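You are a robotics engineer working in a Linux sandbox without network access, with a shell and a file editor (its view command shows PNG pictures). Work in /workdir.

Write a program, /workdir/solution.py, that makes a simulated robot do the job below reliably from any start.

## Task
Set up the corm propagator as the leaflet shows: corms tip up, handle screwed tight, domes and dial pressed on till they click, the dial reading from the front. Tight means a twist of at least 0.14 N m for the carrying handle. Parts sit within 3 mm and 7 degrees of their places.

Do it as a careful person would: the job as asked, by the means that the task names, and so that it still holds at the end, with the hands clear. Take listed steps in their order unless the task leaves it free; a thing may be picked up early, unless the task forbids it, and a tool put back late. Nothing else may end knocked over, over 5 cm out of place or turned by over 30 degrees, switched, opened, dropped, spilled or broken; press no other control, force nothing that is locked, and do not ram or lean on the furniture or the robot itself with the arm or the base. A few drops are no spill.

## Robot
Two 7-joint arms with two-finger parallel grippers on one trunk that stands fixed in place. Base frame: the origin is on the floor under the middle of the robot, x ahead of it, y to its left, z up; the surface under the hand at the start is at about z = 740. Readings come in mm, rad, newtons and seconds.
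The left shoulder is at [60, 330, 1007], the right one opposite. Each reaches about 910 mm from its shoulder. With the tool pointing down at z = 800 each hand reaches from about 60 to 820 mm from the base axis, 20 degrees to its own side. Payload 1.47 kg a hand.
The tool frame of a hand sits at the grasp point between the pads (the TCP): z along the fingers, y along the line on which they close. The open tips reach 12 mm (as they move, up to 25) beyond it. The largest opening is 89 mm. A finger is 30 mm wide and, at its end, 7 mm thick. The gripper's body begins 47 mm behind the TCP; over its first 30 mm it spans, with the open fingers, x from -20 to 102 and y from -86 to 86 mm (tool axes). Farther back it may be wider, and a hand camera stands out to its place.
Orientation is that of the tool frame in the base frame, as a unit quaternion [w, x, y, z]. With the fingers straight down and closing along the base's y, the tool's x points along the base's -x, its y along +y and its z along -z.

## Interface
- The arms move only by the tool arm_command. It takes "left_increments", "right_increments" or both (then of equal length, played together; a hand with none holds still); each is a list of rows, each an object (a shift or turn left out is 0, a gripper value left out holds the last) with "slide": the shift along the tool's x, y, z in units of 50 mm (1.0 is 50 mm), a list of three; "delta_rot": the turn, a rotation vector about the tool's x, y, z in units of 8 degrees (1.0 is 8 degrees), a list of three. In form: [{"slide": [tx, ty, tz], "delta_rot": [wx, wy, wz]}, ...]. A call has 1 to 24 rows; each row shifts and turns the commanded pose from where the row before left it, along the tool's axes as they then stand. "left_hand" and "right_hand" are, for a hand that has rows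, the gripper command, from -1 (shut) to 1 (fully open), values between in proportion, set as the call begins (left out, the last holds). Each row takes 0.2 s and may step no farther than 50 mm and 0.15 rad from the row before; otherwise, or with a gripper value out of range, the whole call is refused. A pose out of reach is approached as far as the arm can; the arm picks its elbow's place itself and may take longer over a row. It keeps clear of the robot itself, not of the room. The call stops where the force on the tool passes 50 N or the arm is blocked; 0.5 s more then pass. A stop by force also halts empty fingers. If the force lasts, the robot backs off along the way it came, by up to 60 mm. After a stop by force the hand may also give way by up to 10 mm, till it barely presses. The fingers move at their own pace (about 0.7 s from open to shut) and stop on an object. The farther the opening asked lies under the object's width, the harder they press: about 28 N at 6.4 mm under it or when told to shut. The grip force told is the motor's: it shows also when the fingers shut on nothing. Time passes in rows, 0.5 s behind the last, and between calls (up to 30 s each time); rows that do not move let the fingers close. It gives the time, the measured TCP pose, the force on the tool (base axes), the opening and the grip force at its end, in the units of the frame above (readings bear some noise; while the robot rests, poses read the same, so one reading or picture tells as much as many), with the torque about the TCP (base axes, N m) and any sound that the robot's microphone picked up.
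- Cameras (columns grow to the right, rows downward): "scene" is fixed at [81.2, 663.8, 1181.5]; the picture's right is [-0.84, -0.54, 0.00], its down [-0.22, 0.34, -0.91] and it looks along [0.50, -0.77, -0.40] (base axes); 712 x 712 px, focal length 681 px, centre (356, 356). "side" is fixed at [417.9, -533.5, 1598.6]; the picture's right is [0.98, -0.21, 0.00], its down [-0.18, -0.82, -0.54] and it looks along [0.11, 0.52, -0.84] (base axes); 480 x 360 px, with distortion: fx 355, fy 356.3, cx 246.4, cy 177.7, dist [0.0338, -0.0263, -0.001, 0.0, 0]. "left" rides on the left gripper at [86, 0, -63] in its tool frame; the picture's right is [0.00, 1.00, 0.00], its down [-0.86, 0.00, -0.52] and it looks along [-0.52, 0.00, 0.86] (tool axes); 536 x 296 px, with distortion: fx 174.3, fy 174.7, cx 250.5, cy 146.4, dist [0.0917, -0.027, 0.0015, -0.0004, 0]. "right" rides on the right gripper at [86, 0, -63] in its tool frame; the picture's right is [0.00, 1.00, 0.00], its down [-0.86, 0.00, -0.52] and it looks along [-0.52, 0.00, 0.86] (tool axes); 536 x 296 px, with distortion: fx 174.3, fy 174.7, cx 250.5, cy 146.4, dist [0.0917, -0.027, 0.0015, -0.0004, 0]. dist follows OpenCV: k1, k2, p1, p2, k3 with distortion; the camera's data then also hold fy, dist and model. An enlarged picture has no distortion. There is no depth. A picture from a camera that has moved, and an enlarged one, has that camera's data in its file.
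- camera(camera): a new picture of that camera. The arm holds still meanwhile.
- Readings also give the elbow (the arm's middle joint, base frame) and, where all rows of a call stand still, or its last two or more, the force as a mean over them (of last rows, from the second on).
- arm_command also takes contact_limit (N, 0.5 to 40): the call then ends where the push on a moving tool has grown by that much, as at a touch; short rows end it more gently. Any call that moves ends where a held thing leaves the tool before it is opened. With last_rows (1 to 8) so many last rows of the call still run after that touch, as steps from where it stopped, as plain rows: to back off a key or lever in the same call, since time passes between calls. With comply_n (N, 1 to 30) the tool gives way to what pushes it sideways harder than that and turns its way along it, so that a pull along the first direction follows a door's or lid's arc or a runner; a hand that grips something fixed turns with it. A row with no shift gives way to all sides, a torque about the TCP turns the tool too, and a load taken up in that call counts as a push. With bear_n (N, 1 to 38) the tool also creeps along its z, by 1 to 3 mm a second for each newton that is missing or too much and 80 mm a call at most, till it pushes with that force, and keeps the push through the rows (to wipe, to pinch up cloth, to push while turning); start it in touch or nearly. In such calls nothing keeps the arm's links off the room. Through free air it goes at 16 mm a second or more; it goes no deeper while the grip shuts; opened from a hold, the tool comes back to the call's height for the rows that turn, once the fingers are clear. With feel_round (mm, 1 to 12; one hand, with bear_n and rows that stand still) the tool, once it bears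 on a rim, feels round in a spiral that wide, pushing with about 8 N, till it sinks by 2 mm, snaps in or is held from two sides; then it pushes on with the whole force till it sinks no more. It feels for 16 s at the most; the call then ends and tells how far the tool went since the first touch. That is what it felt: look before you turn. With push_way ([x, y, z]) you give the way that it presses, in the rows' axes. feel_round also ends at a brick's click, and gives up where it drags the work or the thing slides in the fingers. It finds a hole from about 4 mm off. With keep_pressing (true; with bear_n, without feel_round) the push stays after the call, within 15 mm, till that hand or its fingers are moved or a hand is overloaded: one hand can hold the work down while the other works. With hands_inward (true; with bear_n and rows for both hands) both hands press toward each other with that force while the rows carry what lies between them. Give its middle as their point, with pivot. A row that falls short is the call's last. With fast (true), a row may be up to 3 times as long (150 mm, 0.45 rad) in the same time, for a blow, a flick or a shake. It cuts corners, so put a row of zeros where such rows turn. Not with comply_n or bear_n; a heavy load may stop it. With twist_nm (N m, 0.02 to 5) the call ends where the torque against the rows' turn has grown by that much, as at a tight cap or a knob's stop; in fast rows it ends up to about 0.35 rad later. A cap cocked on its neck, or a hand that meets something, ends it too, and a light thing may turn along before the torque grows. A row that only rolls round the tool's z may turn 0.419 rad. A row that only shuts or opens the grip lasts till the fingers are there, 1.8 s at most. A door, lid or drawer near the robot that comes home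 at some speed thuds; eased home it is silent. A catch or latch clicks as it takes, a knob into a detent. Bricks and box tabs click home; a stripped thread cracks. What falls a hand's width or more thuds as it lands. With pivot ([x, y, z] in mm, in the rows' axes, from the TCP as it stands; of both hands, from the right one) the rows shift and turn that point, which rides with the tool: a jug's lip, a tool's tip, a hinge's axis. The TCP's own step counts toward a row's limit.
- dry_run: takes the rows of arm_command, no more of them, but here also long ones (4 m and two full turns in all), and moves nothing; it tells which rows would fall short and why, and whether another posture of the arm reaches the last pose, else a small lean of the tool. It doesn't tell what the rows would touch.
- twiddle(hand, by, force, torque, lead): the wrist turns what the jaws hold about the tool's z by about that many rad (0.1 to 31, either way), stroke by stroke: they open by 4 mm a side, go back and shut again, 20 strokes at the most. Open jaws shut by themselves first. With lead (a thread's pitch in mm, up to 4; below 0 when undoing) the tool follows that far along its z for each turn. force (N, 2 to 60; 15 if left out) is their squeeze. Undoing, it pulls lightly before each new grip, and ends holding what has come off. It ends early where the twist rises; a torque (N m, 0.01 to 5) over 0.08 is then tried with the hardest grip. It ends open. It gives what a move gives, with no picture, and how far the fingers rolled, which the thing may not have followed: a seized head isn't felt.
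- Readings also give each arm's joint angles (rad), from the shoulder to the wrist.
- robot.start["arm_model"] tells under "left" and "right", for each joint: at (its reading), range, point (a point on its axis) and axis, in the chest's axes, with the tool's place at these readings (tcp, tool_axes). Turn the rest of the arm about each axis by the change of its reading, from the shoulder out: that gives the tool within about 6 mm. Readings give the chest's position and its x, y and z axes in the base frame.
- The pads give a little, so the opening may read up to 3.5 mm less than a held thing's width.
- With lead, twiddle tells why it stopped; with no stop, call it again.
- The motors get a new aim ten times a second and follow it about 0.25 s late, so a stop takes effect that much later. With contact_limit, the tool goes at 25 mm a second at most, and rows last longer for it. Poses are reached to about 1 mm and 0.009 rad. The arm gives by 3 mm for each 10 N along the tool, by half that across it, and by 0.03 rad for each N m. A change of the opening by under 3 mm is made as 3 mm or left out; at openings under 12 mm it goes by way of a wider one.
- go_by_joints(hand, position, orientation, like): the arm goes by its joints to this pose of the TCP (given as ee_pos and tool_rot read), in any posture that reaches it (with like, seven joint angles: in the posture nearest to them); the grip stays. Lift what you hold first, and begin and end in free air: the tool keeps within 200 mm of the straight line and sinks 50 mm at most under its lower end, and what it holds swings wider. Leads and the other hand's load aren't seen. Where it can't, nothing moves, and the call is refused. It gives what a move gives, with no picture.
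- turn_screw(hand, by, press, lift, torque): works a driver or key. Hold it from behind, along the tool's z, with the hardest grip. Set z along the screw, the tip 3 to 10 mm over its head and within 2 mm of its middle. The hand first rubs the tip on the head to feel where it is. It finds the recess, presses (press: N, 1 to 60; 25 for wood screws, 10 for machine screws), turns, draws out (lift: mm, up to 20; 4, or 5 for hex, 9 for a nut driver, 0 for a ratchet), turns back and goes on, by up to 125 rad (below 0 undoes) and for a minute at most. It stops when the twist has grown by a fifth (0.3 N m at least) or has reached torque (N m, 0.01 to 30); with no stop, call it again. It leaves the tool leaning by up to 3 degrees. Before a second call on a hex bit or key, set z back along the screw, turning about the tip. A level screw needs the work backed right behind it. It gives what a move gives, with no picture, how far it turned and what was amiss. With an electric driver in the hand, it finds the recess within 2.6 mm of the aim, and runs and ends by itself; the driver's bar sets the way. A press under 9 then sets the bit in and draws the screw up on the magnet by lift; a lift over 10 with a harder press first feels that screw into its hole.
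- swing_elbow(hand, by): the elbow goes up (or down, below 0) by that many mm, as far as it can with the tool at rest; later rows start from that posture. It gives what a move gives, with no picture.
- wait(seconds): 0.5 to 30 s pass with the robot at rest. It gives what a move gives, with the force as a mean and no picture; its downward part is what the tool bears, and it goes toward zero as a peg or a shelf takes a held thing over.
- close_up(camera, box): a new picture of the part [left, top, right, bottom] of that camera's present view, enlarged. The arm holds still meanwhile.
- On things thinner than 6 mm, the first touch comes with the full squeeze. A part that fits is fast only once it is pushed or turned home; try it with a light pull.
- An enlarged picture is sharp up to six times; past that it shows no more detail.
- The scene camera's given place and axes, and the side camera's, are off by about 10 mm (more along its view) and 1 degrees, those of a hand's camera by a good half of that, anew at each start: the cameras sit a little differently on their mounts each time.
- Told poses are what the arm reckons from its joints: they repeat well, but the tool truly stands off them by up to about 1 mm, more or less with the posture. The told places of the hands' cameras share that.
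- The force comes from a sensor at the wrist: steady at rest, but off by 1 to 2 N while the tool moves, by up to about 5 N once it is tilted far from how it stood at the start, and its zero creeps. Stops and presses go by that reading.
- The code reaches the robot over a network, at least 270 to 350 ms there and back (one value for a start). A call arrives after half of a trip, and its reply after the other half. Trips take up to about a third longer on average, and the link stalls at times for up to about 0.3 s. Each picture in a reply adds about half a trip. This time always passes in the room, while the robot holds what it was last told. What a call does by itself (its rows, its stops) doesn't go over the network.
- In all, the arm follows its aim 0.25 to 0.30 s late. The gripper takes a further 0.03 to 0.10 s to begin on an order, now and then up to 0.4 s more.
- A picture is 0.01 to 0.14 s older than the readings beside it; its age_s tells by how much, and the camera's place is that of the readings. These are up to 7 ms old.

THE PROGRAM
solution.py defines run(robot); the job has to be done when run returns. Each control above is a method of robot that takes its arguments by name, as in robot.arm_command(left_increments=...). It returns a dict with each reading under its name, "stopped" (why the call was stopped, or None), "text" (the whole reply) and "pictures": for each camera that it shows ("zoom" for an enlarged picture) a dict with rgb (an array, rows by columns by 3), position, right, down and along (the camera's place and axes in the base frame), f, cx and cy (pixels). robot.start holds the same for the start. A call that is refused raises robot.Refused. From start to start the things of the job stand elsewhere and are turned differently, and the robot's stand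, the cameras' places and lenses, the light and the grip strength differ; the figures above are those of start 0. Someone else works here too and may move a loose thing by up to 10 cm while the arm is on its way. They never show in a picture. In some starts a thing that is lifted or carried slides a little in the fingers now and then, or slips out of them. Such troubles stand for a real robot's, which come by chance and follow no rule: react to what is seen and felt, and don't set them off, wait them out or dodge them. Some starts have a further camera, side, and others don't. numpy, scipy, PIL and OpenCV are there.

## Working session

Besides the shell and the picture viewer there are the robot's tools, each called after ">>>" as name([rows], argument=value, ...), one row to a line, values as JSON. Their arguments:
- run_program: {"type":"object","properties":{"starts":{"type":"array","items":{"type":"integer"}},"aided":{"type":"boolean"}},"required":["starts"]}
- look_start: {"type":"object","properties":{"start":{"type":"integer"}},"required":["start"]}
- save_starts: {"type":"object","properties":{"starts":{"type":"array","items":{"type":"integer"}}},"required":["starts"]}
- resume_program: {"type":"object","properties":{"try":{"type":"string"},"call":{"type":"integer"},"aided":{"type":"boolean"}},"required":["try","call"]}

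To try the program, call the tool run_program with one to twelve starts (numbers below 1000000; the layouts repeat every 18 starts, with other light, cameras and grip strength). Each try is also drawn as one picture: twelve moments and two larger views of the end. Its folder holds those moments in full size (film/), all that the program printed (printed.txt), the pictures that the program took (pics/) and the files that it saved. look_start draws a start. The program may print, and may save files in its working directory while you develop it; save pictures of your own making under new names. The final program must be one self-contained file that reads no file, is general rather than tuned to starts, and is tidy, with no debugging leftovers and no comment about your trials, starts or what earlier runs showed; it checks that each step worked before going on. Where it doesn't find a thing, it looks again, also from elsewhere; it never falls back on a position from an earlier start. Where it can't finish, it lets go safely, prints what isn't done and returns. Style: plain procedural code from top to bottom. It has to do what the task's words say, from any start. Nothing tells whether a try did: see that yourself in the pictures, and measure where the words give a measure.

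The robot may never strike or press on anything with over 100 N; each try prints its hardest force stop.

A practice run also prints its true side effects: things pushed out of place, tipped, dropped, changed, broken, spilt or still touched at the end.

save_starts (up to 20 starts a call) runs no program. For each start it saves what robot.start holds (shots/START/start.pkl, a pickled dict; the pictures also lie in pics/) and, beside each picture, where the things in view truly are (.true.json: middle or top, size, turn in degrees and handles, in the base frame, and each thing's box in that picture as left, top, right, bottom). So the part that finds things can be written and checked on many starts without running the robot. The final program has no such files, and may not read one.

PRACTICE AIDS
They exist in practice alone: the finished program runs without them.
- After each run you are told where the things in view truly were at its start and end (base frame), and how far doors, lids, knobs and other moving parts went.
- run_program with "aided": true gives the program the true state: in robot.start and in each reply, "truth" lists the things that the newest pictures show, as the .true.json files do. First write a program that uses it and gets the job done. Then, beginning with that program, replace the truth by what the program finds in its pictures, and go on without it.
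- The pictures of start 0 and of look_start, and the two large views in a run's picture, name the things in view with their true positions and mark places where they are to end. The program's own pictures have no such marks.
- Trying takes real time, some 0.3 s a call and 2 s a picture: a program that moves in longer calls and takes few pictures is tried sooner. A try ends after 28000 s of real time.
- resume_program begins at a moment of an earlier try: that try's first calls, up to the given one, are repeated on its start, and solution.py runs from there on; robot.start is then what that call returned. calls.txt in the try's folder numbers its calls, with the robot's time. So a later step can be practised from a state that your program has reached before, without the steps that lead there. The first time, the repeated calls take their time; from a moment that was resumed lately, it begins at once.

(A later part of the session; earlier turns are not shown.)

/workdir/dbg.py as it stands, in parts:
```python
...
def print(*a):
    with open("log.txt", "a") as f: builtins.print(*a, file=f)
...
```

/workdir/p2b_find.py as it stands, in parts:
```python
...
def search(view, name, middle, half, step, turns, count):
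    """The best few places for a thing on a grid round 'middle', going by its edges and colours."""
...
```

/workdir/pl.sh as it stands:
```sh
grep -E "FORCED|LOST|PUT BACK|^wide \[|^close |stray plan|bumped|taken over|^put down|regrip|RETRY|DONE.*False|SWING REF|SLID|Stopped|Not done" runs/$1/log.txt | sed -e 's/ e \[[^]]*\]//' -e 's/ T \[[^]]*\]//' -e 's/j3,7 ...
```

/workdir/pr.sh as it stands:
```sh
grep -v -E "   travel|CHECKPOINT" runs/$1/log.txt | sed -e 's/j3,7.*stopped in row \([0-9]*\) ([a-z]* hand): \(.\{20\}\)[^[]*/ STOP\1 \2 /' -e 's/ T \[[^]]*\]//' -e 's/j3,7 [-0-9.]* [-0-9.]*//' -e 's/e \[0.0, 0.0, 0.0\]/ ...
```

>>> run_program(starts=[52,53,54,55,56,57,58,59])

```text
start 52: the program ran to its end; ended at 1264 s after 593 calls; force stops 0; side effects: none; picture: runs/047_start52/film.png
truly, at the start (base frame, mm): propagator base middle [612.0, -25.0, 756.0], turned -88.0 degrees; green cup middle [576.0, 303.0, 762.0], turned -90.0 degrees; dark corm middle [484.0, 335.0, 761.0], turned -90.0 degrees; black corm label middle [460.0, -235.0, 769.0], turned -90.0 degrees; green cup middle [577.0, 213.0, 762.0], turned -90.0 degrees; pale corm middle [484.0, 283.0, 761.0], turned -90.0 degrees; white corm label middle [503.0, -235.0, 769.0], turned -90.0 degrees; green cup middle [659.0, 303.0, 762.0], turned -90.0 degrees; dark corm middle [485.0, 179.0, 761.0], turned -90.0 degrees; black corm label middle [460.0, -300.0, 769.0], turned -90.0 degrees; green cup middle [646.0, 193.0, 762.0], turned 27.0 degrees; pale corm middle [485.0, 231.0, 761.0], turned -90.0 degrees; white corm label middle [503.0, -300.0, 769.0], turned -90.0 degrees; clear dome middle [579.0, -254.0, 770.0], turned 77.0 degrees; clear dome middle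 [595.0, -344.0, 770.0], turned 97.0 degrees; clear dome middle [660.0, -265.0, 770.0], turned -90.0 degrees
truly, at the end (base frame, mm): propagator base middle [542.0, -3.0, 756.0], turned -92.0 degrees; green cup middle [514.0, -46.0, 774.0], turned -72.0 degrees; dark corm middle [518.0, 44.0, 798.0], turned -62.0 degrees; black corm label middle [518.0, 98.0, 781.0], turned -92.0 degrees; green cup middle [598.0, -50.0, 774.0], turned 19.0 degrees; pale corm middle [515.0, -47.0, 798.0], turned -141.0 degrees; white corm label middle [511.0, -102.0, 781.0], turned -92.0 degrees; green cup middle [602.0, 40.0, 774.0], turned 108.0 degrees; dark corm middle [601.0, 39.0, 798.0], turned 158.0 degrees; black corm label middle [604.0, 94.0, 781.0], turned -92.0 degrees; green cup middle [518.0, 44.0, 774.0], turned 95.0 degrees; pale corm middle [599.0, -49.0, 798.0], turned -1.0 degrees; white corm label middle [594.0, -106.0, 781.0], turned -92.0 degrees; clear dome middle [599.0, -50.0, 812.0], turned 86.0 degrees; clear dome middle [518.0, 44.0, 812.0], turned 107.0 degrees; clear dome middle [602.0, 40.0, 812.0], turned -63.0 degrees

start 53: the program ran to its end; ended at 693 s after 297 calls; force stops 0; side effects: none; picture: runs/047_start53/film.png
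truly, at the start (base frame, mm): propagator base middle [578.0, 69.0, 756.0], turned -177.0 degrees; green cup middle [559.0, 408.0, 762.0], turned -85.0 degrees; dark corm middle [465.0, 433.0, 761.0], turned -85.0 degrees; black corm label middle [460.0, -135.0, 769.0], turned -90.0 degrees; green cup middle [567.0, 318.0, 762.0], turned -85.0 degrees; pale corm middle [469.0, 381.0, 761.0], turned -85.0 degrees; white corm label middle [503.0, -135.0, 769.0], turned -90.0 degrees; green cup middle [642.0, 415.0, 762.0], turned -85.0 degrees; dark corm middle [478.0, 278.0, 761.0], turned -85.0 degrees; black corm label middle [460.0, -200.0, 769.0], turned -90.0 degrees; green cup middle [658.0, 289.0, 762.0], turned -114.0 degrees; pale corm middle [474.0, 329.0, 761.0], turned -85.0 degrees; white corm label middle [503.0, -200.0, 769.0], turned -90.0 degrees; clear dome middle [577.0, -165.0, 770.0], turned -90.0 degrees; clear dome middle [577.0, -255.0, 770.0], turned -90.0 degrees; clear dome middle [660.0, -165.0, 770.0], turned -90.0 degrees
truly, at the end (base frame, mm): propagator base middle [501.0, 74.0, 756.0], turned -86.0 degrees; green cup middle [561.0, 34.0, 774.0], turned 8.0 degrees; dark corm middle [465.0, 433.0, 761.0], turned -85.0 degrees; black corm label middle [460.0, -135.0, 769.0], turned -90.0 degrees; green cup middle [554.0, 124.0, 774.0], turned 118.0 degrees; pale corm middle [465.0, 376.0, 760.0], turned -80.0 degrees; white corm label middle [503.0, -135.0, 769.0], turned -90.0 degrees; green cup middle [478.0, 28.0, 774.0], turned -70.0 degrees; dark corm middle [478.0, 278.0, 761.0], turned -85.0 degrees; black corm label middle [460.0, -200.0, 769.0], turned -90.0 degrees; green cup middle [471.0, 117.0, 774.0], turned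 -51.0 degrees; pale corm middle [474.0, 329.0, 761.0], turned -85.0 degrees; white corm label middle [503.0, -200.0, 769.0], turned -90.0 degrees; clear dome middle [577.0, -165.0, 770.0], turned -90.0 degrees; clear dome middle [577.0, -255.0, 770.0], turned -90.0 degrees; clear dome middle [660.0, -165.0, 770.0], turned -90.0 degrees

start 54: the program ran to its end; ended at 1251 s after 586 calls; force stops 0; side effects: none; picture: runs/047_start54/film.png
truly, at the start (base frame, mm): propagator base middle [578.0, -25.0, 756.0], turned 28.0 degrees; green cup middle [578.0, 317.0, 762.0], turned -90.0 degrees; dark corm middle [487.0, 350.0, 761.0], turned -90.0 degrees; black corm label middle [460.0, -235.0, 769.0], turned -90.0 degrees; green cup middle [578.0, 227.0, 762.0], turned -90.0 degrees; pale corm middle [486.0, 298.0, 761.0], turned -90.0 degrees; white corm label middle [503.0, -235.0, 769.0], turned -90.0 degrees; green cup middle [661.0, 316.0, 762.0], turned -90.0 degrees; dark corm middle [486.0, 194.0, 761.0], turned -90.0 degrees; black corm label middle [460.0, -300.0, 769.0], turned -90.0 degrees; green cup middle [684.0, 238.0, 762.0], turned -108.0 degrees; pale corm middle [486.0, 246.0, 761.0], turned -90.0 degrees; white corm label middle [503.0, -300.0, 769.0], turned -90.0 degrees; clear dome middle [577.0, -265.0, 770.0], turned -90.0 degrees; clear dome middle [577.0, -355.0, 770.0], turned -90.0 degrees; clear dome middle [675.0, -248.0, 770.0], turned -169.0 degrees
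truly, at the end (base frame, mm): propagator base middle [533.0, -1.0, 756.0], turned -91.0 degrees; green cup middle [592.0, 44.0, 774.0], turned 108.0 degrees; dark corm middle [507.0, 46.0, 798.0], turned -61.0 degrees; black corm label middle [508.0, 100.0, 781.0], turned -92.0 degrees; green cup middle [589.0, -47.0, 774.0], turned 9.0 degrees; pale corm middle [507.0, -44.0, 798.0], turned -132.0 degrees; white corm label middle [504.0, -100.0, 781.0], turned -92.0 degrees; green cup middle [506.0, -44.0, 774.0], turned -91.0 degrees; dark corm middle [592.0, 42.0, 798.0], turned 159.0 degrees; black corm label middle [593.0, 97.0, 781.0], turned -92.0 degrees; green cup middle [508.0, 45.0, 774.0], turned 150.0 degrees; pale corm middle [588.0, -46.0, 798.0], turned 0.0 degrees; white corm label middle [588.0, -102.0, 781.0], turned -91.0 degrees; clear dome middle [592.0, 44.0, 812.0], turned -61.0 degrees; clear dome middle [589.0, -47.0, 812.0], turned -70.0 degrees; clear dome middle [506.0, -44.0, 812.0], turned -150.0 degrees

start 55: the program ran to its end; ended at 1484 s after 678 calls; force stops 0; side effects: none; picture: runs/047_start55/film.png
truly, at the start (base frame, mm): propagator base middle [544.0, 86.0, 756.0], turned 82.0 degrees; green cup middle [527.0, 415.0, 762.0], turned -90.0 degrees; dark corm middle [435.0, 448.0, 761.0], turned -90.0 degrees; black corm label middle [410.0, -135.0, 769.0], turned -90.0 degrees; green cup middle [527.0, 325.0, 762.0], turned -90.0 degrees; pale corm middle [435.0, 396.0, 761.0], turned -90.0 degrees; white corm label middle [453.0, -135.0, 769.0], turned -90.0 degrees; green cup middle [610.0, 415.0, 762.0], turned -90.0 degrees; dark corm middle [435.0, 292.0, 761.0], turned -90.0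 degrees; black corm label middle [410.0, -200.0, 769.0], turned -90.0 degrees; green cup middle [620.0, 346.0, 762.0], turned 5.0 degrees; pale corm middle [435.0, 344.0, 761.0], turned -90.0 degrees; white corm label middle [453.0, -200.0, 769.0], turned -90.0 degrees; clear dome middle [523.0, -181.0, 770.0], turned -69.0 degrees; clear dome middle [527.0, -255.0, 770.0], turned -90.0 degrees; clear dome middle [605.0, -156.0, 770.0], turned -15.0 degrees
truly, at the end (base frame, mm): propagator base middle [521.0, 49.0, 756.0], turned -91.0 degrees; green cup middle [578.0, 4.0, 774.0], turned 4.0 degrees; dark corm middle [579.0, 92.0, 798.0], turned -85.0 degrees; black corm label middle [581.0, 148.0, 781.0], turned -91.0 degrees; green cup middle [579.0, 94.0, 774.0], turned 107.0 degrees; pale corm middle [493.0, 5.0, 798.0], turned -133.0 degrees; white corm label middle [575.0, -51.0, 781.0], turned -91.0 degrees; green cup middle [494.0, 6.0, 774.0], turned -165.0 degrees; dark corm middle [497.0, 95.0, 798.0], turned -51.0 degrees; black corm label middle [496.0, 150.0, 781.0], turned -91.0 degrees; green cup middle [496.0, 96.0, 774.0], turned -25.0 degrees; pale corm middle [578.0, 4.0, 798.0], turned -11.0 degrees; white corm label middle [493.0, -50.0, 781.0], turned -91.0 degrees; clear dome middle [496.0, 96.0, 812.0], turned -67.0 degrees; clear dome middle [494.0, 5.0, 812.0], turned -63.0 degrees; clear dome middle [579.0, 94.0, 812.0], turned 4.0 degrees

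start 56: the program ran to its end; ended at 1296 s after 588 calls; force stops 0; side effects: none; picture: runs/047_start56/film.png
truly, at the start (base frame, mm): propagator base middle [602.0, 18.0, 756.0], turned -92.0 degrees; green cup middle [561.0, 369.0, 762.0], turned -93.0 degrees; dark corm middle [471.0, 407.0, 761.0], turned -93.0 degrees; black corm label middle [460.0, -185.0, 769.0], turned -90.0 degrees; green cup middle [574.0, 245.0, 762.0], turned 79.0 degrees; pale corm middle [468.0, 355.0, 761.0], turned -93.0 degrees; white corm label middle [503.0, -185.0, 769.0], turned -90.0 degrees; green cup middle [644.0, 365.0, 762.0], turned -93.0 degrees; dark corm middle [463.0, 251.0, 761.0], turned -93.0 degrees; black corm label middle [460.0, -250.0, 769.0], turned -90.0 degrees; green cup middle [648.0, 224.0, 762.0], turned 101.0 degrees; pale corm middle [466.0, 303.0, 761.0], turned -93.0 degrees; white corm label middle [503.0, -250.0, 769.0], turned -90.0 degrees; clear dome middle [577.0, -215.0, 770.0], turned -90.0 degrees; clear dome middle [577.0, -305.0, 770.0], turned -90.0 degrees; clear dome middle [660.0, -215.0, 770.0], turned -90.0 degrees
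truly, at the end (base frame, mm): propagator base middle [543.0, 2.0, 756.0], turned -90.0 degrees; green cup middle [600.0, -42.0, 774.0], turned -3.0 degrees; dark corm middle [600.0, 48.0, 798.0], turned 47.0 degrees; black corm label middle [514.0, 103.0, 781.0], turned -90.0 degrees; green cup middle [516.0, -42.0, 774.0], turned 112.0 degrees; pale corm middle [600.0, -42.0, 798.0], turned -13.0 degrees; white corm label middle [599.0, -98.0, 781.0], turned -90.0 degrees; green cup middle [600.0, 48.0, 774.0], turned 107.0 degrees; dark corm middle [517.0, 47.0, 798.0], turned -53.0 degrees; black corm label middle [598.0, 103.0, 781.0], turned -90.0 degrees; green cup middle [516.0, 48.0, 774.0], turned 171.0 degrees; pale corm middle [517.0, -42.0, 798.0], turned -121.0 degrees; white corm label middle [516.0, -97.0, 781.0], turned -90.0 degrees; clear dome middle [516.0, 48.0, 812.0], turned -81.0 degrees; clear dome middle [516.0, -42.0, 812.0], turned -59.0 degrees; clear dome middle [600.0, 48.0, 812.0], turned -59.0 degrees

start 57: the program ran to its end; ended at 1364 s after 607 calls; force stops 0; side effects: none; picture: runs/047_start57/film.png
truly, at the start (base frame, mm): propagator base middle [627.0, -72.0, 756.0], turned 98.0 degrees; green cup middle [613.0, 276.0, 762.0], turned -82.0 degrees; dark corm middle [518.0, 295.0, 761.0], turned -82.0 degrees; black corm label middle [510.0, -285.0, 769.0], turned -90.0 degrees; green cup middle [643.0, 146.0, 762.0], turned -57.0 degrees; pale corm middle [525.0, 244.0, 761.0], turned -82.0 degrees; white corm label middle [553.0, -285.0, 769.0], turned -90.0 degrees; green cup middle [696.0, 288.0, 762.0], turned -82.0 degrees; dark corm middle [540.0, 141.0, 761.0], turned -82.0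 degrees; black corm label middle [510.0, -350.0, 769.0], turned -90.0 degrees; green cup middle [708.0, 199.0, 762.0], turned -82.0 degrees; pale corm middle [533.0, 193.0, 761.0], turned -82.0 degrees; white corm label middle [553.0, -350.0, 769.0], turned -90.0 degrees; clear dome middle [632.0, -333.0, 770.0], turned 8.0 degrees; clear dome middle [627.0, -405.0, 770.0], turned -90.0 degrees; clear dome middle [710.0, -315.0, 770.0], turned -90.0 degrees
truly, at the end (base frame, mm): propagator base middle [562.0, -52.0, 756.0], turned -91.0 degrees; green cup middle [620.0, -7.0, 774.0], turned 127.0 degrees; dark corm middle [536.0, -6.0, 798.0], turned -64.0 degrees; black corm label middle [537.0, 49.0, 781.0], turned -91.0 degrees; green cup middle [618.0, -97.0, 774.0], turned -18.0 degrees; pale corm middle [535.0, -96.0, 798.0], turned -89.0 degrees; white corm label middle [532.0, -152.0, 781.0], turned -91.0 degrees; green cup middle [536.0, -6.0, 774.0], turned -13.0 degrees; dark corm middle [620.0, -8.0, 798.0], turned 157.0 degrees; black corm label middle [619.0, 47.0, 781.0], turned -91.0 degrees; green cup middle [534.0, -96.0, 774.0], turned -53.0 degrees; pale corm middle [618.0, -97.0, 798.0], turned 36.0 degrees; white corm label middle [617.0, -152.0, 781.0], turned -91.0 degrees; clear dome middle [620.0, -7.0, 812.0], turned 37.0 degrees; clear dome middle [536.0, -6.0, 812.0], turned -63.0 degrees; clear dome middle [618.0, -97.0, 812.0], turned -70.0 degrees

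start 58: the program ran to its end; ended at 1221 s after 573 calls; force stops 0; side effects: none; picture: runs/047_start58/film.png
truly, at the start (base frame, mm): propagator base middle [740.0, -29.0, 756.0], turned -90.0 degrees; green cup middle [674.0, 311.0, 762.0], turned -87.0 degrees; dark corm middle [581.0, 338.0, 761.0], turned -87.0 degrees; black corm label middle [560.0, -235.0, 769.0], turned -90.0 degrees; green cup middle [679.0, 221.0, 762.0], turned -87.0 degrees; pale corm middle [584.0, 286.0, 761.0], turned -87.0 degrees; white corm label middle [603.0, -235.0, 769.0], turned -90.0 degrees; green cup middle [757.0, 315.0, 762.0], turned -87.0 degrees; dark corm middle [590.0, 183.0, 761.0], turned -87.0 degrees; black corm label middle [560.0, -300.0, 769.0], turned -90.0 degrees; green cup middle [762.0, 226.0, 762.0], turned -87.0 degrees; pale corm middle [587.0, 235.0, 761.0], turned -87.0 degrees; white corm label middle [603.0, -300.0, 769.0], turned -90.0 degrees; clear dome middle [677.0, -265.0, 770.0], turned -90.0 degrees; clear dome middle [677.0, -355.0, 770.0], turned -90.0 degrees; clear dome middle [760.0, -265.0, 770.0], turned -90.0 degrees
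truly, at the end (base frame, mm): propagator base middle [599.0, -4.0, 756.0], turned -92.0 degrees; green cup middle [658.0, 39.0, 774.0], turned 111.0 degrees; dark corm middle [657.0, 39.0, 798.0], turned 41.0 degrees; black corm label middle [576.0, 97.0, 781.0], turned -92.0 degrees; green cup middle [655.0, -50.0, 774.0], turned 21.0 degrees; pale corm middle [572.0, -46.0, 798.0], turned -136.0 degrees; white corm label middle [567.0, -102.0, 781.0], turned -92.0 degrees; green cup middle [571.0, -47.0, 774.0], turned -68.0 degrees; dark corm middle [574.0, 42.0, 798.0], turned -58.0 degrees; black corm label middle [659.0, 94.0, 781.0], turned -92.0 degrees; green cup middle [574.0, 42.0, 774.0], turned 177.0 degrees; pale corm middle [654.0, -50.0, 798.0], turned 31.0 degrees; white corm label middle [651.0, -106.0, 781.0], turned -92.0 degrees; clear dome middle [655.0, -50.0, 812.0], turned -82.0 degrees; clear dome middle [574.0, 42.0, 812.0], turned -72.0 degrees; clear dome middle [658.0, 39.0, 812.0], turned -62.0 degrees

start 59: the program ran to its end; ended at 1129 s after 505 calls; force stops 0; side effects: none; picture: runs/047_start59/film.png
truly, at the start (base frame, mm): propagator base middle [676.0, 135.0, 756.0], turned -84.0 degrees; green cup middle [677.0, 465.0, 762.0], turned -90.0 degrees; dark corm middle [585.0, 498.0, 761.0], turned -90.0 degrees; black corm label middle [560.0, -85.0, 769.0], turned -90.0 degrees; green cup middle [677.0, 375.0, 762.0], turned -90.0 degrees; pale corm middle [585.0, 446.0, 761.0], turned -90.0 degrees; white corm label middle [603.0, -85.0, 769.0], turned -90.0 degrees; green cup middle [760.0, 465.0, 762.0], turned -90.0 degrees; dark corm middle [585.0, 342.0, 761.0], turned -90.0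 degrees; black corm label middle [560.0, -150.0, 769.0], turned -90.0 degrees; green cup middle [781.0, 325.0, 762.0], turned -28.0 degrees; pale corm middle [585.0, 394.0, 761.0], turned -90.0 degrees; white corm label middle [603.0, -150.0, 769.0], turned -90.0 degrees; clear dome middle [685.0, -103.0, 770.0], turned -77.0 degrees; clear dome middle [677.0, -205.0, 770.0], turned -90.0 degrees; clear dome middle [760.0, -115.0, 770.0], turned -90.0 degrees
truly, at the end (base frame, mm): propagator base middle [573.0, 98.0, 756.0], turned -90.0 degrees; green cup middle [629.0, 143.0, 774.0], turned 100.0 degrees; dark corm middle [585.0, 498.0, 761.0], turned -90.0 degrees; black corm label middle [560.0, -85.0, 769.0], turned -90.0 degrees; green cup middle [630.0, 53.0, 774.0], turned 10.0 degrees; pale corm middle [629.0, 53.0, 798.0], turned -21.0 degrees; white corm label middle [603.0, -85.0, 769.0], turned -90.0 degrees; green cup middle [547.0, 54.0, 774.0], turned -45.0 degrees; dark corm middle [629.0, 144.0, 798.0], turned 68.0 degrees; black corm label middle [560.0, -150.0, 769.0], turned -90.0 degrees; green cup middle [546.0, 143.0, 774.0], turned -129.0 degrees; pale corm middle [580.0, 390.0, 760.0], turned -96.0 degrees; white corm label middle [603.0, -150.0, 769.0], turned -90.0 degrees; clear dome middle [685.0, -103.0, 770.0], turned -77.0 degrees; clear dome middle [677.0, -205.0, 770.0], turned -90.0 degrees; clear dome middle [760.0, -115.0, 770.0], turned -90.0 degrees
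```

```bash
cd /workdir; for s in 53 59; do echo == $s; sh pl.sh 047_start$s 170 40; done; for s in 52 54 55 56 57 58; do echo == $s; sh pl.sh 047_start$s 150 30 | grep -v ^wide; done
```

```text
== 53
carried corm [595.24, -4.43, 807.82] lean 20.17 match 0.91/40 SLID [ 5.8  0.2 -6.4] 
RETRY x1
carried corm [589.63, 3.45, 799.8] lean 17.95 match 0.88/43 SLID [-0.4  0.3  3.8] 
RETRY x1
Stopped: the base wasnt found again
Not done: pale corm, dark corm, pale corm, dark corm, dome, dome, dome, dome, black label, white label, black label, white label
== 59
carried corm [542.56, 52.68, 810.59] lean 5.42 match 0.93/40 SLID [ 2.9  0.5 -5. ] 
RETRY x10
PUT BACK pale corm [545.  53. 804.]
wide [([572, 388, 762.0], 14, 0.05, 0.83)
wide [([579, 437, 751.0], 88, 0.05, 0.81)
wide [([620, 56, 814.0], 8, 0.09, 0.79)
close corm [618.01, 49.55, 792.96] lean 15.59 match 0.79/181 score 0.08 
wide [([664, -29, 757.0], 73, 0.05, 0.57)
Stopped: a pale corm has gone astray and wasnt found
Not done: pale corm, dark corm, dome, dome, dome, dome, black label, white label, black label, white label
== 52
== 54
carried label [509.58, 99.55, 787.86] lean 0.97 match 0.93/44 SLID [-0.8  0.2 -1.8] 
== 55
carried dial [447.73, 51.2, 773.35] lean 1.35 match 0.86/110 SLID [-0.8 -0.2  3.1] 
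carried corm [496.78, 94.36, 800.6] lean 1.10 match 0.93/44 SLID [0.  0.1 2.5] 
LOST white label [ 452. -200.  775.]
close label [442.01, -69.23, 766.11] lean 92.26 match 0.54/346 score 0.08 
close label [485.84, -11.12, 770.0] lean 84.10 match 0.43/259 score 0.06 
close label [454.7, -198.74, 744.1] lean 2.12 match 0.96/274 score 0.11 
stray plan {way: top, yaw: 91.4, tilt: 0.6, slant: 0, width: 2.9, hand: left, merit: 22, room: 17.4}
== 56
carried label [600.15, -97.18, 787.24] lean 0.75 match 0.99/35 SLID [-0.4  0.1 -1.8] 
== 57
carried cup [534.46, -6.53, 782.59] lean 3.28 match 0.97/184 SLID [-0.1  2.2 -1.4] 
carried corm [533.61, -96.01, 806.48] lean 0.15 match 0.96/42 SLID [ 0.  -0.  -3.3] 
carried label [534.45, 49.15, 785.31] lean 0.83 match 0.95/53 SLID [-0.4 -0.2  1.9] 
== 58
carried label [657.42, 95.11, 784.21] lean 1.22 match 0.96/43 SLID [ 1.2 -0.4  2.5] 
carried label [575.84, 96.67, 786.99] lean 0.73 match 0.96/49 SLID [-0.4  0.2  1.9] 
```

```bash
cd /workdir; for s in 53 59; do echo == $s; sh pr.sh 047_start$s | grep -B7 -A3 "LOST" | grep -v -E "swing" | cut -c1-250; grep -B3 LOST runs/047_start$s/log.txt | cut -c1-250; done
```

```text
== 53
== 59
```

```bash
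cd /workdir; sh pr.sh 047_start53 | grep -A60 "===== pale corm" | grep -v -E "swing" | cut -c1-200;  ls runs/047_start53/*.jpg | tail -22 | xargs -n1 basename | tr '\n' ' '
```

```text
===== pale corm [45. 42. 41.] 550.8
plan corm 26.2 ('left', array([464., 379., 744.]), array([ 50.,   0., 110.]))
hover pale corm 0.68 corm [468.69, 381.53, 744.0] yaw -90.00 lean 0.00 match 0.99/79 moved [ 4.5  2.8 -0. ] 
   shut 573.5 [469.4, 380.9, 781.2] e [0.7, -0.6, -0.3] yaw 50.0 F [0.7, -0.2, 0.0] gap 15.4 28.1   []
route [[469, 382, 841], [525, 349, 841], [580, 317, 841], [599, 272, 841], [613, 227, 841], [628, 181, 841], [643, 135, 841], [627, 80, 857], [600, 21, 857]]
see base [549.57, 46.15, 738.97] yaw -90.21 lean 0.00 match 0.82/642 moved [-0.   0.  -0.5]
   wide corm [595.24, -4.43, 807.82] yaw -28.03 lean 20.17 match 0.91/40 [ 5.8  0.2 -6.4] narrow 0.76
carried corm [595.24, -4.43, 807.82] yaw -28.03 lean 20.17 match 0.91/40 SLID [ 5.8  0.2 -6.4] 
near cup [590.76, 1.21, 755.09] yaw -90.21 lean 0.00 match 0.97/139 off [-0.6  0.2  0.1] 
route [[592, 1, 841], [591, -3, 841]]
   lower [ 0.3 -0.4 10.1] 597.3 [593.0, -4.3, 822.0]  yaw 110.1 F [1.1, -0.7, 0.6] gap 15.4 27.8  STOP6 the force on the too []
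   lower [ 0.6 -1.1  8.8] 599.6 [593.6, -4.8, 820.7]  yaw 110.3 F [1.5, -1.1, 0.8] gap 15.4 27.8  STOP7 the force on the too []
RETRY pale corm 0 0
see base [549.56, 46.46, 739.22] yaw -90.04 lean 0.00 match 0.75/619 moved [-0.   0.3  0.3]
   wide corm [589.63, 3.45, 799.8] yaw -28.61 lean 17.95 match 0.88/43 [-0.4  0.3  3.8] narrow 0.77
carried corm [589.63, 3.45, 799.8] yaw -28.61 lean 17.95 match 0.88/43 SLID [-0.4  0.3  3.8] 
near cup [591.02, 1.83, 755.37] yaw -90.04 lean 0.00 match 0.93/139 off [-0.5  0.4  0.1] 
route [[592, -3, 840], [530, 29, 836]]
   lower [-47.2  31.5   7.7] 621.9 [550.3, 17.1, 819.1]  yaw 109.9 F [1.2, -0.4, 0.2] gap 15.4 28.2  STOP11 the force on the too []
   lower [-47.   31.4   7.6] 623.7 [550.4, 17.0, 819.0]  yaw 110.1 F [1.4, -0.3, 0.7] gap 15.4 27.8  STOP5 the force on the too []
RETRY pale corm 0 0
route [[518, 37, 913], [517, 38, 913]]
see base [550.12, 44.08, 741.14] yaw -89.29 lean 0.00 match 0.32/696 moved [ 0.6 -2.4  1.9]
route [[494, 52, 999], [523, 34, 999], [516, 39, 999], [510, 43, 999], [503, 48, 999], [497, 52, 999], [490, 57, 999]]
refind base [548.77, 46.81, 740.05] yaw -89.96 lean 0.00 match 0.25/916
spot [(0.17, 0.32), (0.17, 0.26), (0.16, 0.24)] base [610.1, 72.12, 739.8] yaw 79.72 lean 0.00 match 0.32/1218
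route [[490, 57, 999], [492, 38, 999]]
refind base [546.92, 45.99, 740.07] yaw -89.97 lean 0.00 match 0.29/913
spot [(0.22, 0.73), (0.2, 0.22), (0.19, 0.3)] base [515.86, 76.49, 739.26] yaw 94.48 lean 0.00 match 0.73/831
route [[493, 26, 999], [491, 45, 999]]
refind base [549.44, 47.06, 739.21] yaw -89.47 lean 0.00 match 0.30/926
spot [(0.2, 0.28), (0.19, 0.31), (0.18, 0.31)] base [543.16, 78.61, 739.81] yaw 95.00 lean 0.00 match 0.31/885
route [[490, 52, 999], [498, 33, 999], [506, 13, 999]]
refind base [549.48, 48.01, 738.0] yaw -88.99 lean 0.00 match 0.30/838
spot [(0.24, 0.39), (0.24, 0.31), (0.21, 0.32)] base [515.75, 97.66, 739.97] yaw -91.08 lean 0.00 match 0.39/944
Stopped: the base wasn't found again
Not done: pale corm, dark corm, pale corm, dark corm, dome, dome, dome, dome, black label, white label, black label, white label
route [[511, 1, 999], [520, 55, 999], [525, 110, 999], [518, 162, 999], [510, 215, 999], [503, 267, 999], [482, 318, 999], [458, 368, 999]]
   lower [-0.1  0.2  5.1] 682.9 [457.9, 368.0, 779.5]  yaw 50.1 F [1.5, 0.1, -0.3] gap 15.4 28.0  STOP17 the force on the too []
d042_seat.jpg d043_done.jpg d044_survey.jpg d045_hover.jpg d046_base.jpg d047_seat.jpg d048_done.jpg d049_survey.jpg d050_hover.jpg d051_base.jpg d052_seat.jpg d053_base.jpg d054_seat.jpg d055_base.jpg d056_refind.jpg d057_spot.jpg d058_refind.jpg d059_spot.jpg d060_refind.jpg d061_spot.jpg d062_refind.jpg d063_spot.jpg 
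```

```bash
cd /workdir; python3 - <<'EOF'
import cv2, numpy as np
ims=[cv2.imread(f"runs/047_start53/{n}.jpg") for n in ("d051_base","d052_seat","d053_base","d054_seat","d055_base","d056_refind")]
cv2.imwrite("v/s.png", np.vstack([np.hstack(ims[:2]),np.hstack(ims[2:4]),np.hstack(ims[4:])]))
EOF
sh pr.sh 047_start59 | awk '/===== pale corm/{n++} n==2' | grep -v -E "swing|route|see base|near cup" | head -60| cut -c1-170
```

```text
===== pale corm [ 45. -42.  41.] 698.9
plan corm 26.9 ('left', array([586., 393., 744.]), array([60.,  0., 20.]))
hover pale corm 0.74 corm [585.7, 394.14, 744.0] yaw -90.00 lean 0.00 match 0.99/80 moved [-0.4  0.9  0. ] 
   shut 724.4 [586.0, 393.9, 781.6] e [0.3, -0.2, 0.1] yaw 60.0 F [0.2, 0.7, -0.4] gap 15.1 28.2   []
   wide corm [542.56, 52.68, 810.59] yaw -130.36 lean 5.42 match 0.93/40 [ 2.9  0.5 -5. ] narrow 0.69
carried corm [542.56, 52.68, 810.59] yaw -130.36 lean 5.42 match 0.93/40 SLID [ 2.9  0.5 -5. ] 
   lower [0.3 0.1 8.3] 755.5 [551.6, 54.0, 821.7]  yaw 20.1 F [-0.2, 0.7, 0.2] gap 15.1 28.2  STOP7 the force on the too []
   lower [ 0.2 -0.4  5. ] 757.8 [551.5, 53.5, 818.4]  yaw 20.1 F [-0.1, 0.9, 0.6] gap 15.1 27.7  STOP7 the force on the too []
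RETRY pale corm 0 0
carried corm [546.32, 52.96, 804.04] yaw -130.50 lean 4.36 match 0.96/40  [-0.   0.1  0.1] 
   lower [-0.3 -0.2  8. ] 775.4 [551.7, 54.6, 821.4]  yaw 20.1 F [-0.2, 0.7, 0.1] gap 15.1 27.8  STOP6 the force on the too []
   lower [-0.1 -0.6  5.4] 777.7 [551.9, 54.2, 818.8]  yaw 20.1 F [-0.7, 0.4, 0.7] gap 15.1 28.0  STOP7 the force on the too []
RETRY pale corm 0 0
carried corm [547.03, 53.85, 803.42] yaw -130.95 lean 4.15 match 0.97/40  [ 0.  -0.1  0.1] 
   lower [-0.4 -0.5  9.3] 792.6 [552.9, 54.6, 822.7]  yaw 19.6 F [-0.5, 0.7, 0.3] gap 15.1 28.4  STOP6 the force on the too []
   lower [-0.2 -0.2  6.4] 794.6 [553.1, 55.0, 819.7]  yaw 19.6 F [-1.2, 0.1, 1.0] gap 15.1 27.8  STOP6 the force on the too []
RETRY pale corm 1.2 0
carried corm [546.73, 53.28, 803.34] yaw -130.50 lean 4.35 match 0.94/40  [ 0.1  0.  -0.1] 
   lower [ 0.3 -0.4  5.2] 810.1 [551.3, 54.4, 818.6]  yaw 20.1 F [-0.1, 0.5, 0.1] gap 15.1 27.8  STOP9 the force on the too []
   lower [ 0.4 -0.8  5.2] 812.0 [551.4, 54.0, 818.6]  yaw 20.1 F [-0.3, 0.9, 0.4] gap 15.1 28.0  STOP5 the force on the too []
RETRY pale corm -1.2 0
carried corm [545.95, 53.57, 803.44] yaw -130.52 lean 4.69 match 0.93/40  [ 0.2 -0.  -0.1] 
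   lower [ 0.5 -0.4  8.3] 828.6 [552.3, 55.5, 821.7]  yaw 20.0 F [0.2, 0.8, -0.2] gap 15.1 27.7  STOP7 the force on the too []
   lower [-0.2 -1.5  5.1] 830.8 [551.5, 54.7, 818.5]  yaw 20.1 F [0.3, 0.4, 0.6] gap 15.1 28.4  STOP7 the force on the too []
RETRY pale corm 0 1
carried corm [547.66, 53.67, 802.9] yaw -130.48 lean 4.22 match 0.95/40  [-0. -0.  0.] 
   lower [ 0.3 -0.6  8.8] 845.8 [552.6, 53.8, 822.2]  yaw 20.1 F [-0.6, 0.6, 0.1] gap 15.1 27.8  STOP6 the force on the too []
   lower [ 0.5 -0.7  8.6] 847.9 [552.7, 53.7, 822.0]  yaw 20.1 F [-0.4, 0.6, -0.1] gap 15.1 27.8  STOP6 the force on the too []
RETRY pale corm 0 -1
carried corm [546.84, 53.97, 803.78] yaw -130.48 lean 4.19 match 0.97/40  [-0.  -0.   0.1] 
   lower [-0.2 -0.2 11. ] 863.8 [554.6, 55.8, 824.4]  yaw 20.1 F [0.2, 0.6, -0.5] gap 15.1 27.8  STOP5 the force on the too []
   lower [-0.3  0.6 10. ] 865.7 [554.7, 56.4, 823.4]  yaw 20.2 F [0.1, 0.6, 0.4] gap 15.1 28.2  STOP5 the force on the too []
RETRY pale corm 2.5 0
carried corm [547.4, 52.76, 803.67] yaw -130.97 lean 4.33 match 0.93/40  [ 0.  0. -0.] 
   lower [ 1.2 -0.6  5.1] 881.2 [551.3, 53.6, 818.5]  yaw 19.6 F [0.1, 0.8, 0.4] gap 15.1 27.8  STOP10 the force on the too []
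   lower [ 1.3 -0.6  5.1] 883.1 [551.4, 53.6, 818.5]  yaw 19.6 F [-0.2, 0.4, 0.3] gap 15.1 28.0  STOP5 the force on the too []
RETRY pale corm -2.5 0
carried corm [546.19, 53.16, 803.33] yaw -130.49 lean 4.24 match 0.93/40  [ 0.1 -0.   0. ] 
   lower [-0.1 -0.3 11.7] 897.6 [556.1, 56.2, 825.0]  yaw 20.1 F [-0.7, 0.7, -0.2] gap 15.1 28.0  STOP4 the force on the too []
   lower [ 0.2 -0.7 11.6] 899.5 [556.4, 55.8, 824.9]  yaw 20.1 F [-0.4, 0.3, 0.3] gap 15.1 28.3  STOP5 the force on the too []
RETRY pale corm 4 0
carried corm [546.77, 53.54, 803.4] yaw -130.39 lean 4.44 match 0.94/40  [ 0.1  0.  -0. ] 
   lower [ 0.9 -0.2  4.6] 914.9 [549.6, 53.5, 818.0]  yaw 20.2 F [0.1, 0.5, 0.2] gap 15.1 28.1  STOP10 the force on the too []
   lower [ 1.1 -0.4  4.6] 916.7 [549.8, 53.3, 818.0]  yaw 20.2 F [0.1, 0.6, 0.5] gap 15.1 28.1  STOP5 the force on the too []
RETRY pale corm -4 0
PUT BACK pale corm [545.  53. 804.]
   lower [ 0.3  0.3 10.1] 942.7 [588.9, 398.7, 786.4]  yaw 59.7 F [0.3, 0.3, 0.0] gap 15.1 28.2  STOP14 the force on the too []
DONE pale corm corm [629.89, 52.77, 781.0] yaw -90.09 lean 0.15 match 1.00/38 off [-0.3  0.3 -0. ] twist 0.0 True 
DONE dark corm corm [629.96, 143.61, 781.02] yaw -89.91 lean 0.18 match 1.00/39 off [-0.6  0.4 -0.1] twist 0.0 True 
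```

View /workdir/v/s.png

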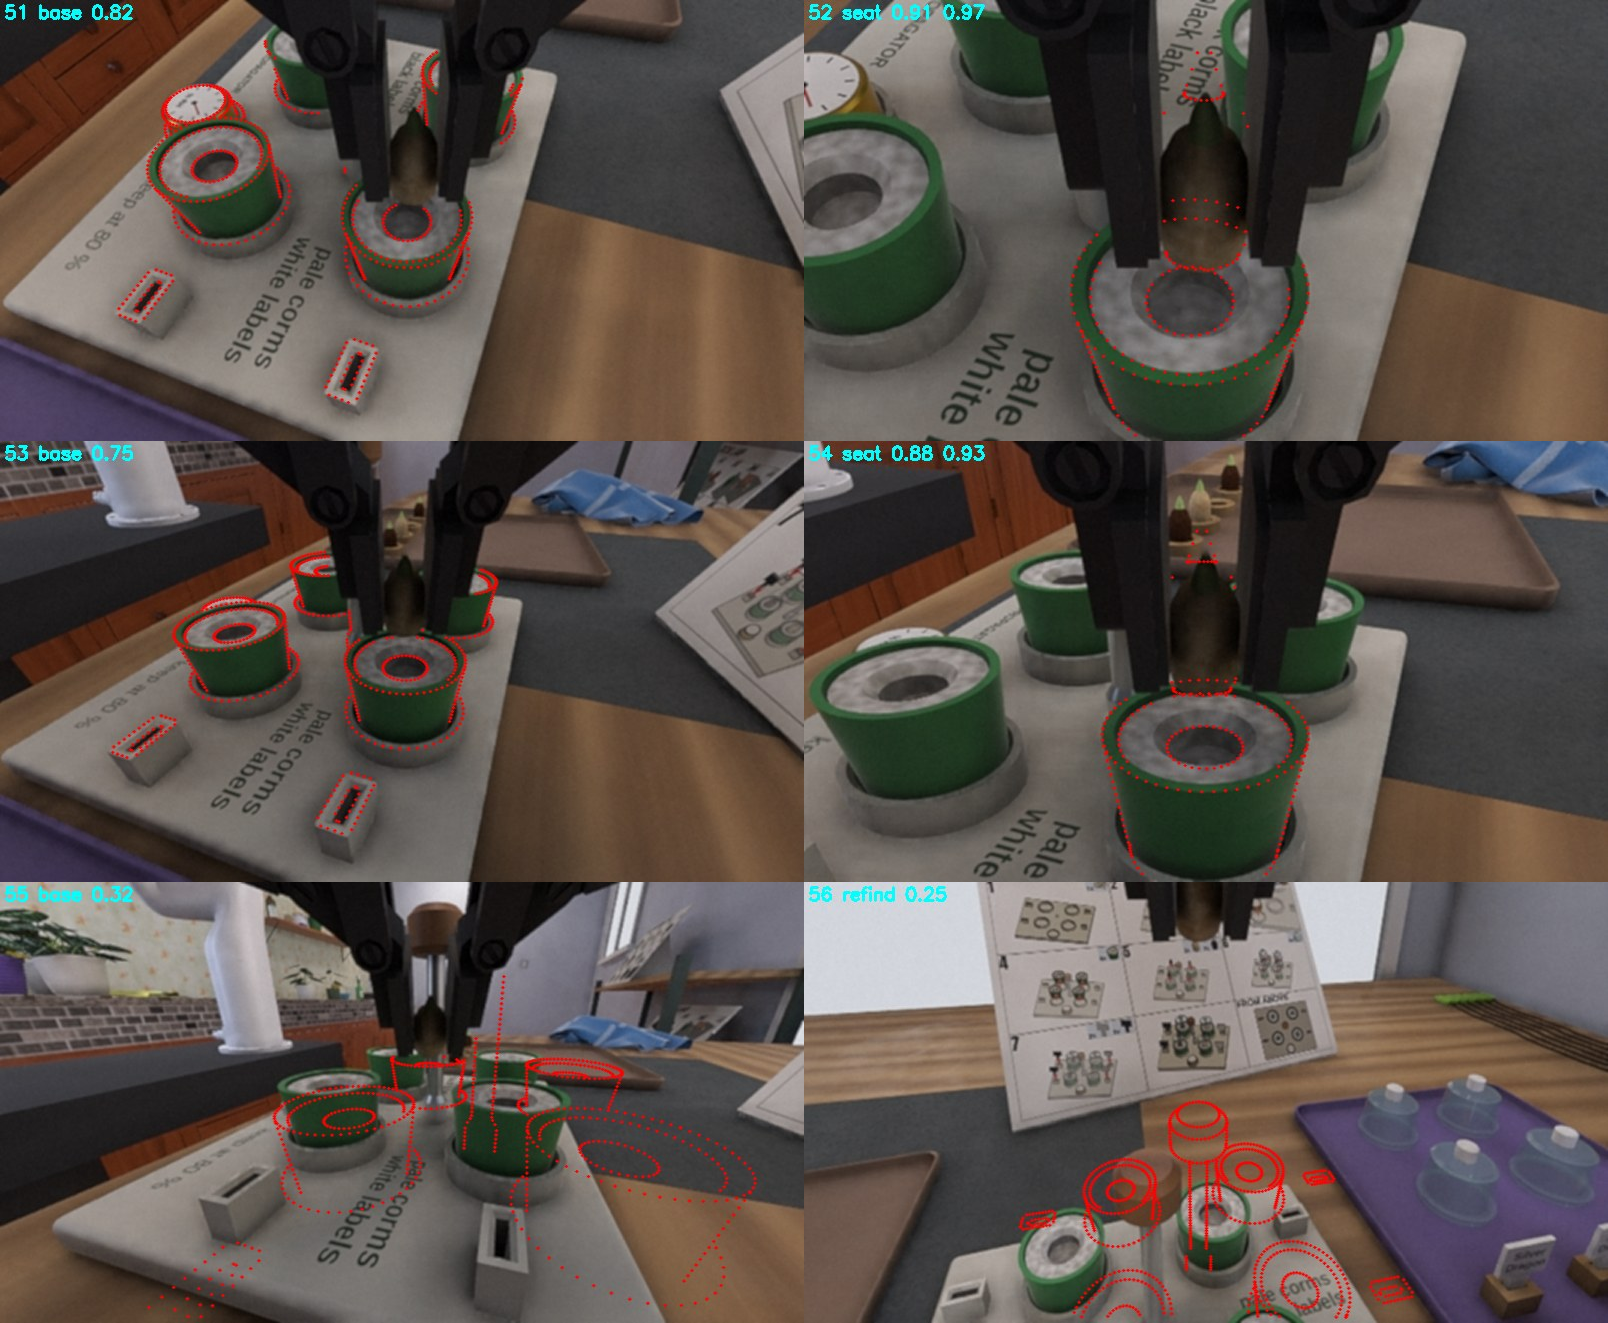

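```bash
cd /workdir; python3 - <<'EOF'
import glob,re,numpy as np
for f in sorted(glob.glob("runs/*/log.txt")):
    L=open(f).read().split("\n")
    for i,l in enumerate(L):
        m=re.match(r'carried (\w+) .*lean ([0-9.]+) match ([0-9.]+)/(\d+) SLID \[([^\]]*)\](.*)',l)
        if m:
            v=np.array(m[5].split(),float)
            if np.linalg.norm(v)>3.5 or float(m[2])>4:
                nxt=[]
                for k in L[i+1:i+14]:
                    if "lower" in k: nxt.append(re.search(r'\[([^\]]*)\]',k)[1].split()[-1])
                    if k.startswith(("RETRY","DONE","LOST")): nxt.append(k.split()[0]); break
                nar=re.search(r'narrow ([0-9.]+)',L[i-1])
                print(f.split("/")[1],m[1],"lean",m[2],"match",m[3],m[4],v,"narrow",nar and nar[1],nxt,m[6][:50])
EOF
```

```text
036_start38 corm lean 2.96 match 0.83 43 [ 1.7 -0.3 -3.4] narrow 0.75 ['RETRY']  TRUE-EST [0.6, 1.3, -0.3] yaw -119.0 tilt 0
036_start38 corm lean 22.46 match 0.89 41 [ 4.6 -0.1 -6.4] narrow 0.75 ['14.4', '13.7', 'RETRY']  TRUE-EST [-0.2, 0.6, 0.9] yaw -143.0 tilt 3
036_start38 corm lean 19.70 match 0.87 40 [-6.   0.1  0.2] narrow 0.76 ['RETRY']  TRUE-EST [1.5, -2.9, -6.3] yaw -161.0 tilt 99
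036_start38 corm lean 1.06 match 0.80 40 [-0.1 -0.3 -4. ] narrow 0.80 ['RETRY']  TRUE-EST [1.6, -4.2, -5.0] yaw -155.0 tilt 80
036_start38 corm lean 9.12 match 0.85 41 [ 5.9  0.3 -3.6] narrow 0.76 ['RETRY']  TRUE-EST [0.7, -4.9, -9.1] yaw -155.0 tilt 79
036_start38 corm lean 5.19 match 0.91 49 [ 9.3 -0.2  6. ] narrow 0.63 ['RETRY']  TRUE-EST [-0.9, 1.3, -12.5] yaw -152.0 tilt 70
036_start38 corm lean 10.71 match 0.89 42 [-6.2  0.2 -0.4] narrow 0.79 ['RETRY']  TRUE-EST [-5.1, 12.4, -8.3] yaw -151.0 tilt 65
036_start38 corm lean 9.17 match 0.84 46 [6.5 0.1 1. ] narrow 0.69 ['RETRY']  TRUE-EST [-0.2, 0.7, -1.4] yaw -1.0 tilt 12
036_start38 corm lean 1.03 match 0.85 47 [0.5 0.2 3.8] narrow None ['RETRY']  TRUE-EST [-3.6, -5.9, -4.4] yaw -4.0 tilt 22
036_start38 corm lean 0.29 match 0.71 42 [-0.1 -0.6 -7. ] narrow 0.71 ['RETRY']  TRUE-EST [-6.2, -10.2, 1.5] yaw -3.0 tilt 23
036_start38 corm lean 2.71 match 0.82 22 [-0.3 -0.5 11.9] narrow 0.69 ['2.', '1.9', 'DONE']  TRUE-EST [-4.1, -7.3, -1.9] yaw -5.0 tilt 35
039_start38 dome lean 13.21 match 0.81 177 [10.3 -1.6 -0.6] narrow 0.61 ['2.3', '2.', '0.3', 'DONE']  TRUE-EST [0.6, 90.8, -44.6] yaw -15.0 tilt 0
040_start38 label lean 0.79 match 0.86 23 [ 0.6  0.2 -4.7] narrow None ['2.6', '2.5', 'DONE']  TRUE-EST [-0.2, -0.0, 2.7] yaw 90.0 tilt 2
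047_start53 corm lean 20.17 match 0.91 40 [ 5.8  0.2 -6.4] narrow 0.76 ['10.1', '8.8', 'RETRY']  
047_start53 corm lean 17.95 match 0.88 43 [-0.4  0.3  3.8] narrow 0.77 ['7.7', '7.6', 'RETRY']  
047_start59 corm lean 5.42 match 0.93 40 [ 2.9  0.5 -5. ] narrow 0.69 ['8.3', '5.', 'RETRY']  
```

```bash
cd /workdir; python3 - <<'EOF'
import glob,re,numpy as np
for f in sorted(glob.glob("runs/02[5-9]*/log.txt")+glob.glob("runs/04[67]*/log.txt")):
    L=open(f).read().split("\n")
    out=[]
    for i,l in enumerate(L):
        m=re.match(r'carried (\w+) .*lean ([0-9.]+) match ([0-9.]+)/(\d+) *(SLID)? *\[([^\]]*)\](.*)',l)
        if m:
            v=np.array(m[6].split(),float)
            nxt=[]
            for k in L[i+1:i+14]:
                if "lower" in k: nxt.append(re.search(r'\[([^\]]*)\]',k)[1].split()[-1])
                if k.startswith(("RETRY","DONE","LOST")): nxt.append(k.split()[0]); break
            if (np.linalg.norm(v)>2.6 or float(m[2])>4 or float(m[3])<0.7 or "RETRY" in nxt) and "start53" not in f and "start59" not in f:
                print(f.split("/")[1],m[1],"lean",m[2],"m",m[3],m[4],v,nxt,m[7][:40])
EOF
```

```text
029_start27 cup lean 3.73 m 0.95 164 [-1.2 -2.2 -2.4] ['0.9', 'DONE']  TRUE-EST [1.6, 0.5, 2.7] yaw -9.0 tilt 
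029_start27 dome lean 0.46 m 0.86 156 [-0.1 -0.5 -0.8] ['4.6', '4.6', 'RETRY']  TRUE-EST [4.0, 90.8, -45.7] yaw -62.0 t
029_start27 dome lean 0.82 m 0.86 164 [ 0.1 -0.2  2.7] ['2.', '2.', '0.6', 'DONE']  TRUE-EST [4.8, 90.6, -45.2] yaw -62.0 t
046_start47 dial lean 0.67 m 0.85 114 [-0.5  0.1 -0. ] ['4.', '3.8', 'RETRY']  
046_start47 corm lean 0.56 m 0.68 44 [ 0.   0.2 -2. ] ['-1.5', 'DONE']  
046_start51 dial lean 0.51 m 0.93 111 [-0.6  0.2  0.5] ['4.4', '4.', 'RETRY']  
047_start55 dial lean 1.35 m 0.86 110 [-0.8 -0.2  3.1] ['1.1', '-1.2', 'DONE']  
047_start57 cup lean 3.28 m 0.97 184 [-0.1  2.2 -1.4] ['1.1', 'DONE']  
047_start57 corm lean 0.15 m 0.96 42 [ 0.  -0.  -3.3] ['1.3', 'DONE']  
047_start58 label lean 1.22 m 0.96 43 [ 1.2 -0.4  2.5] ['2.', '2.', 'DONE']  
```

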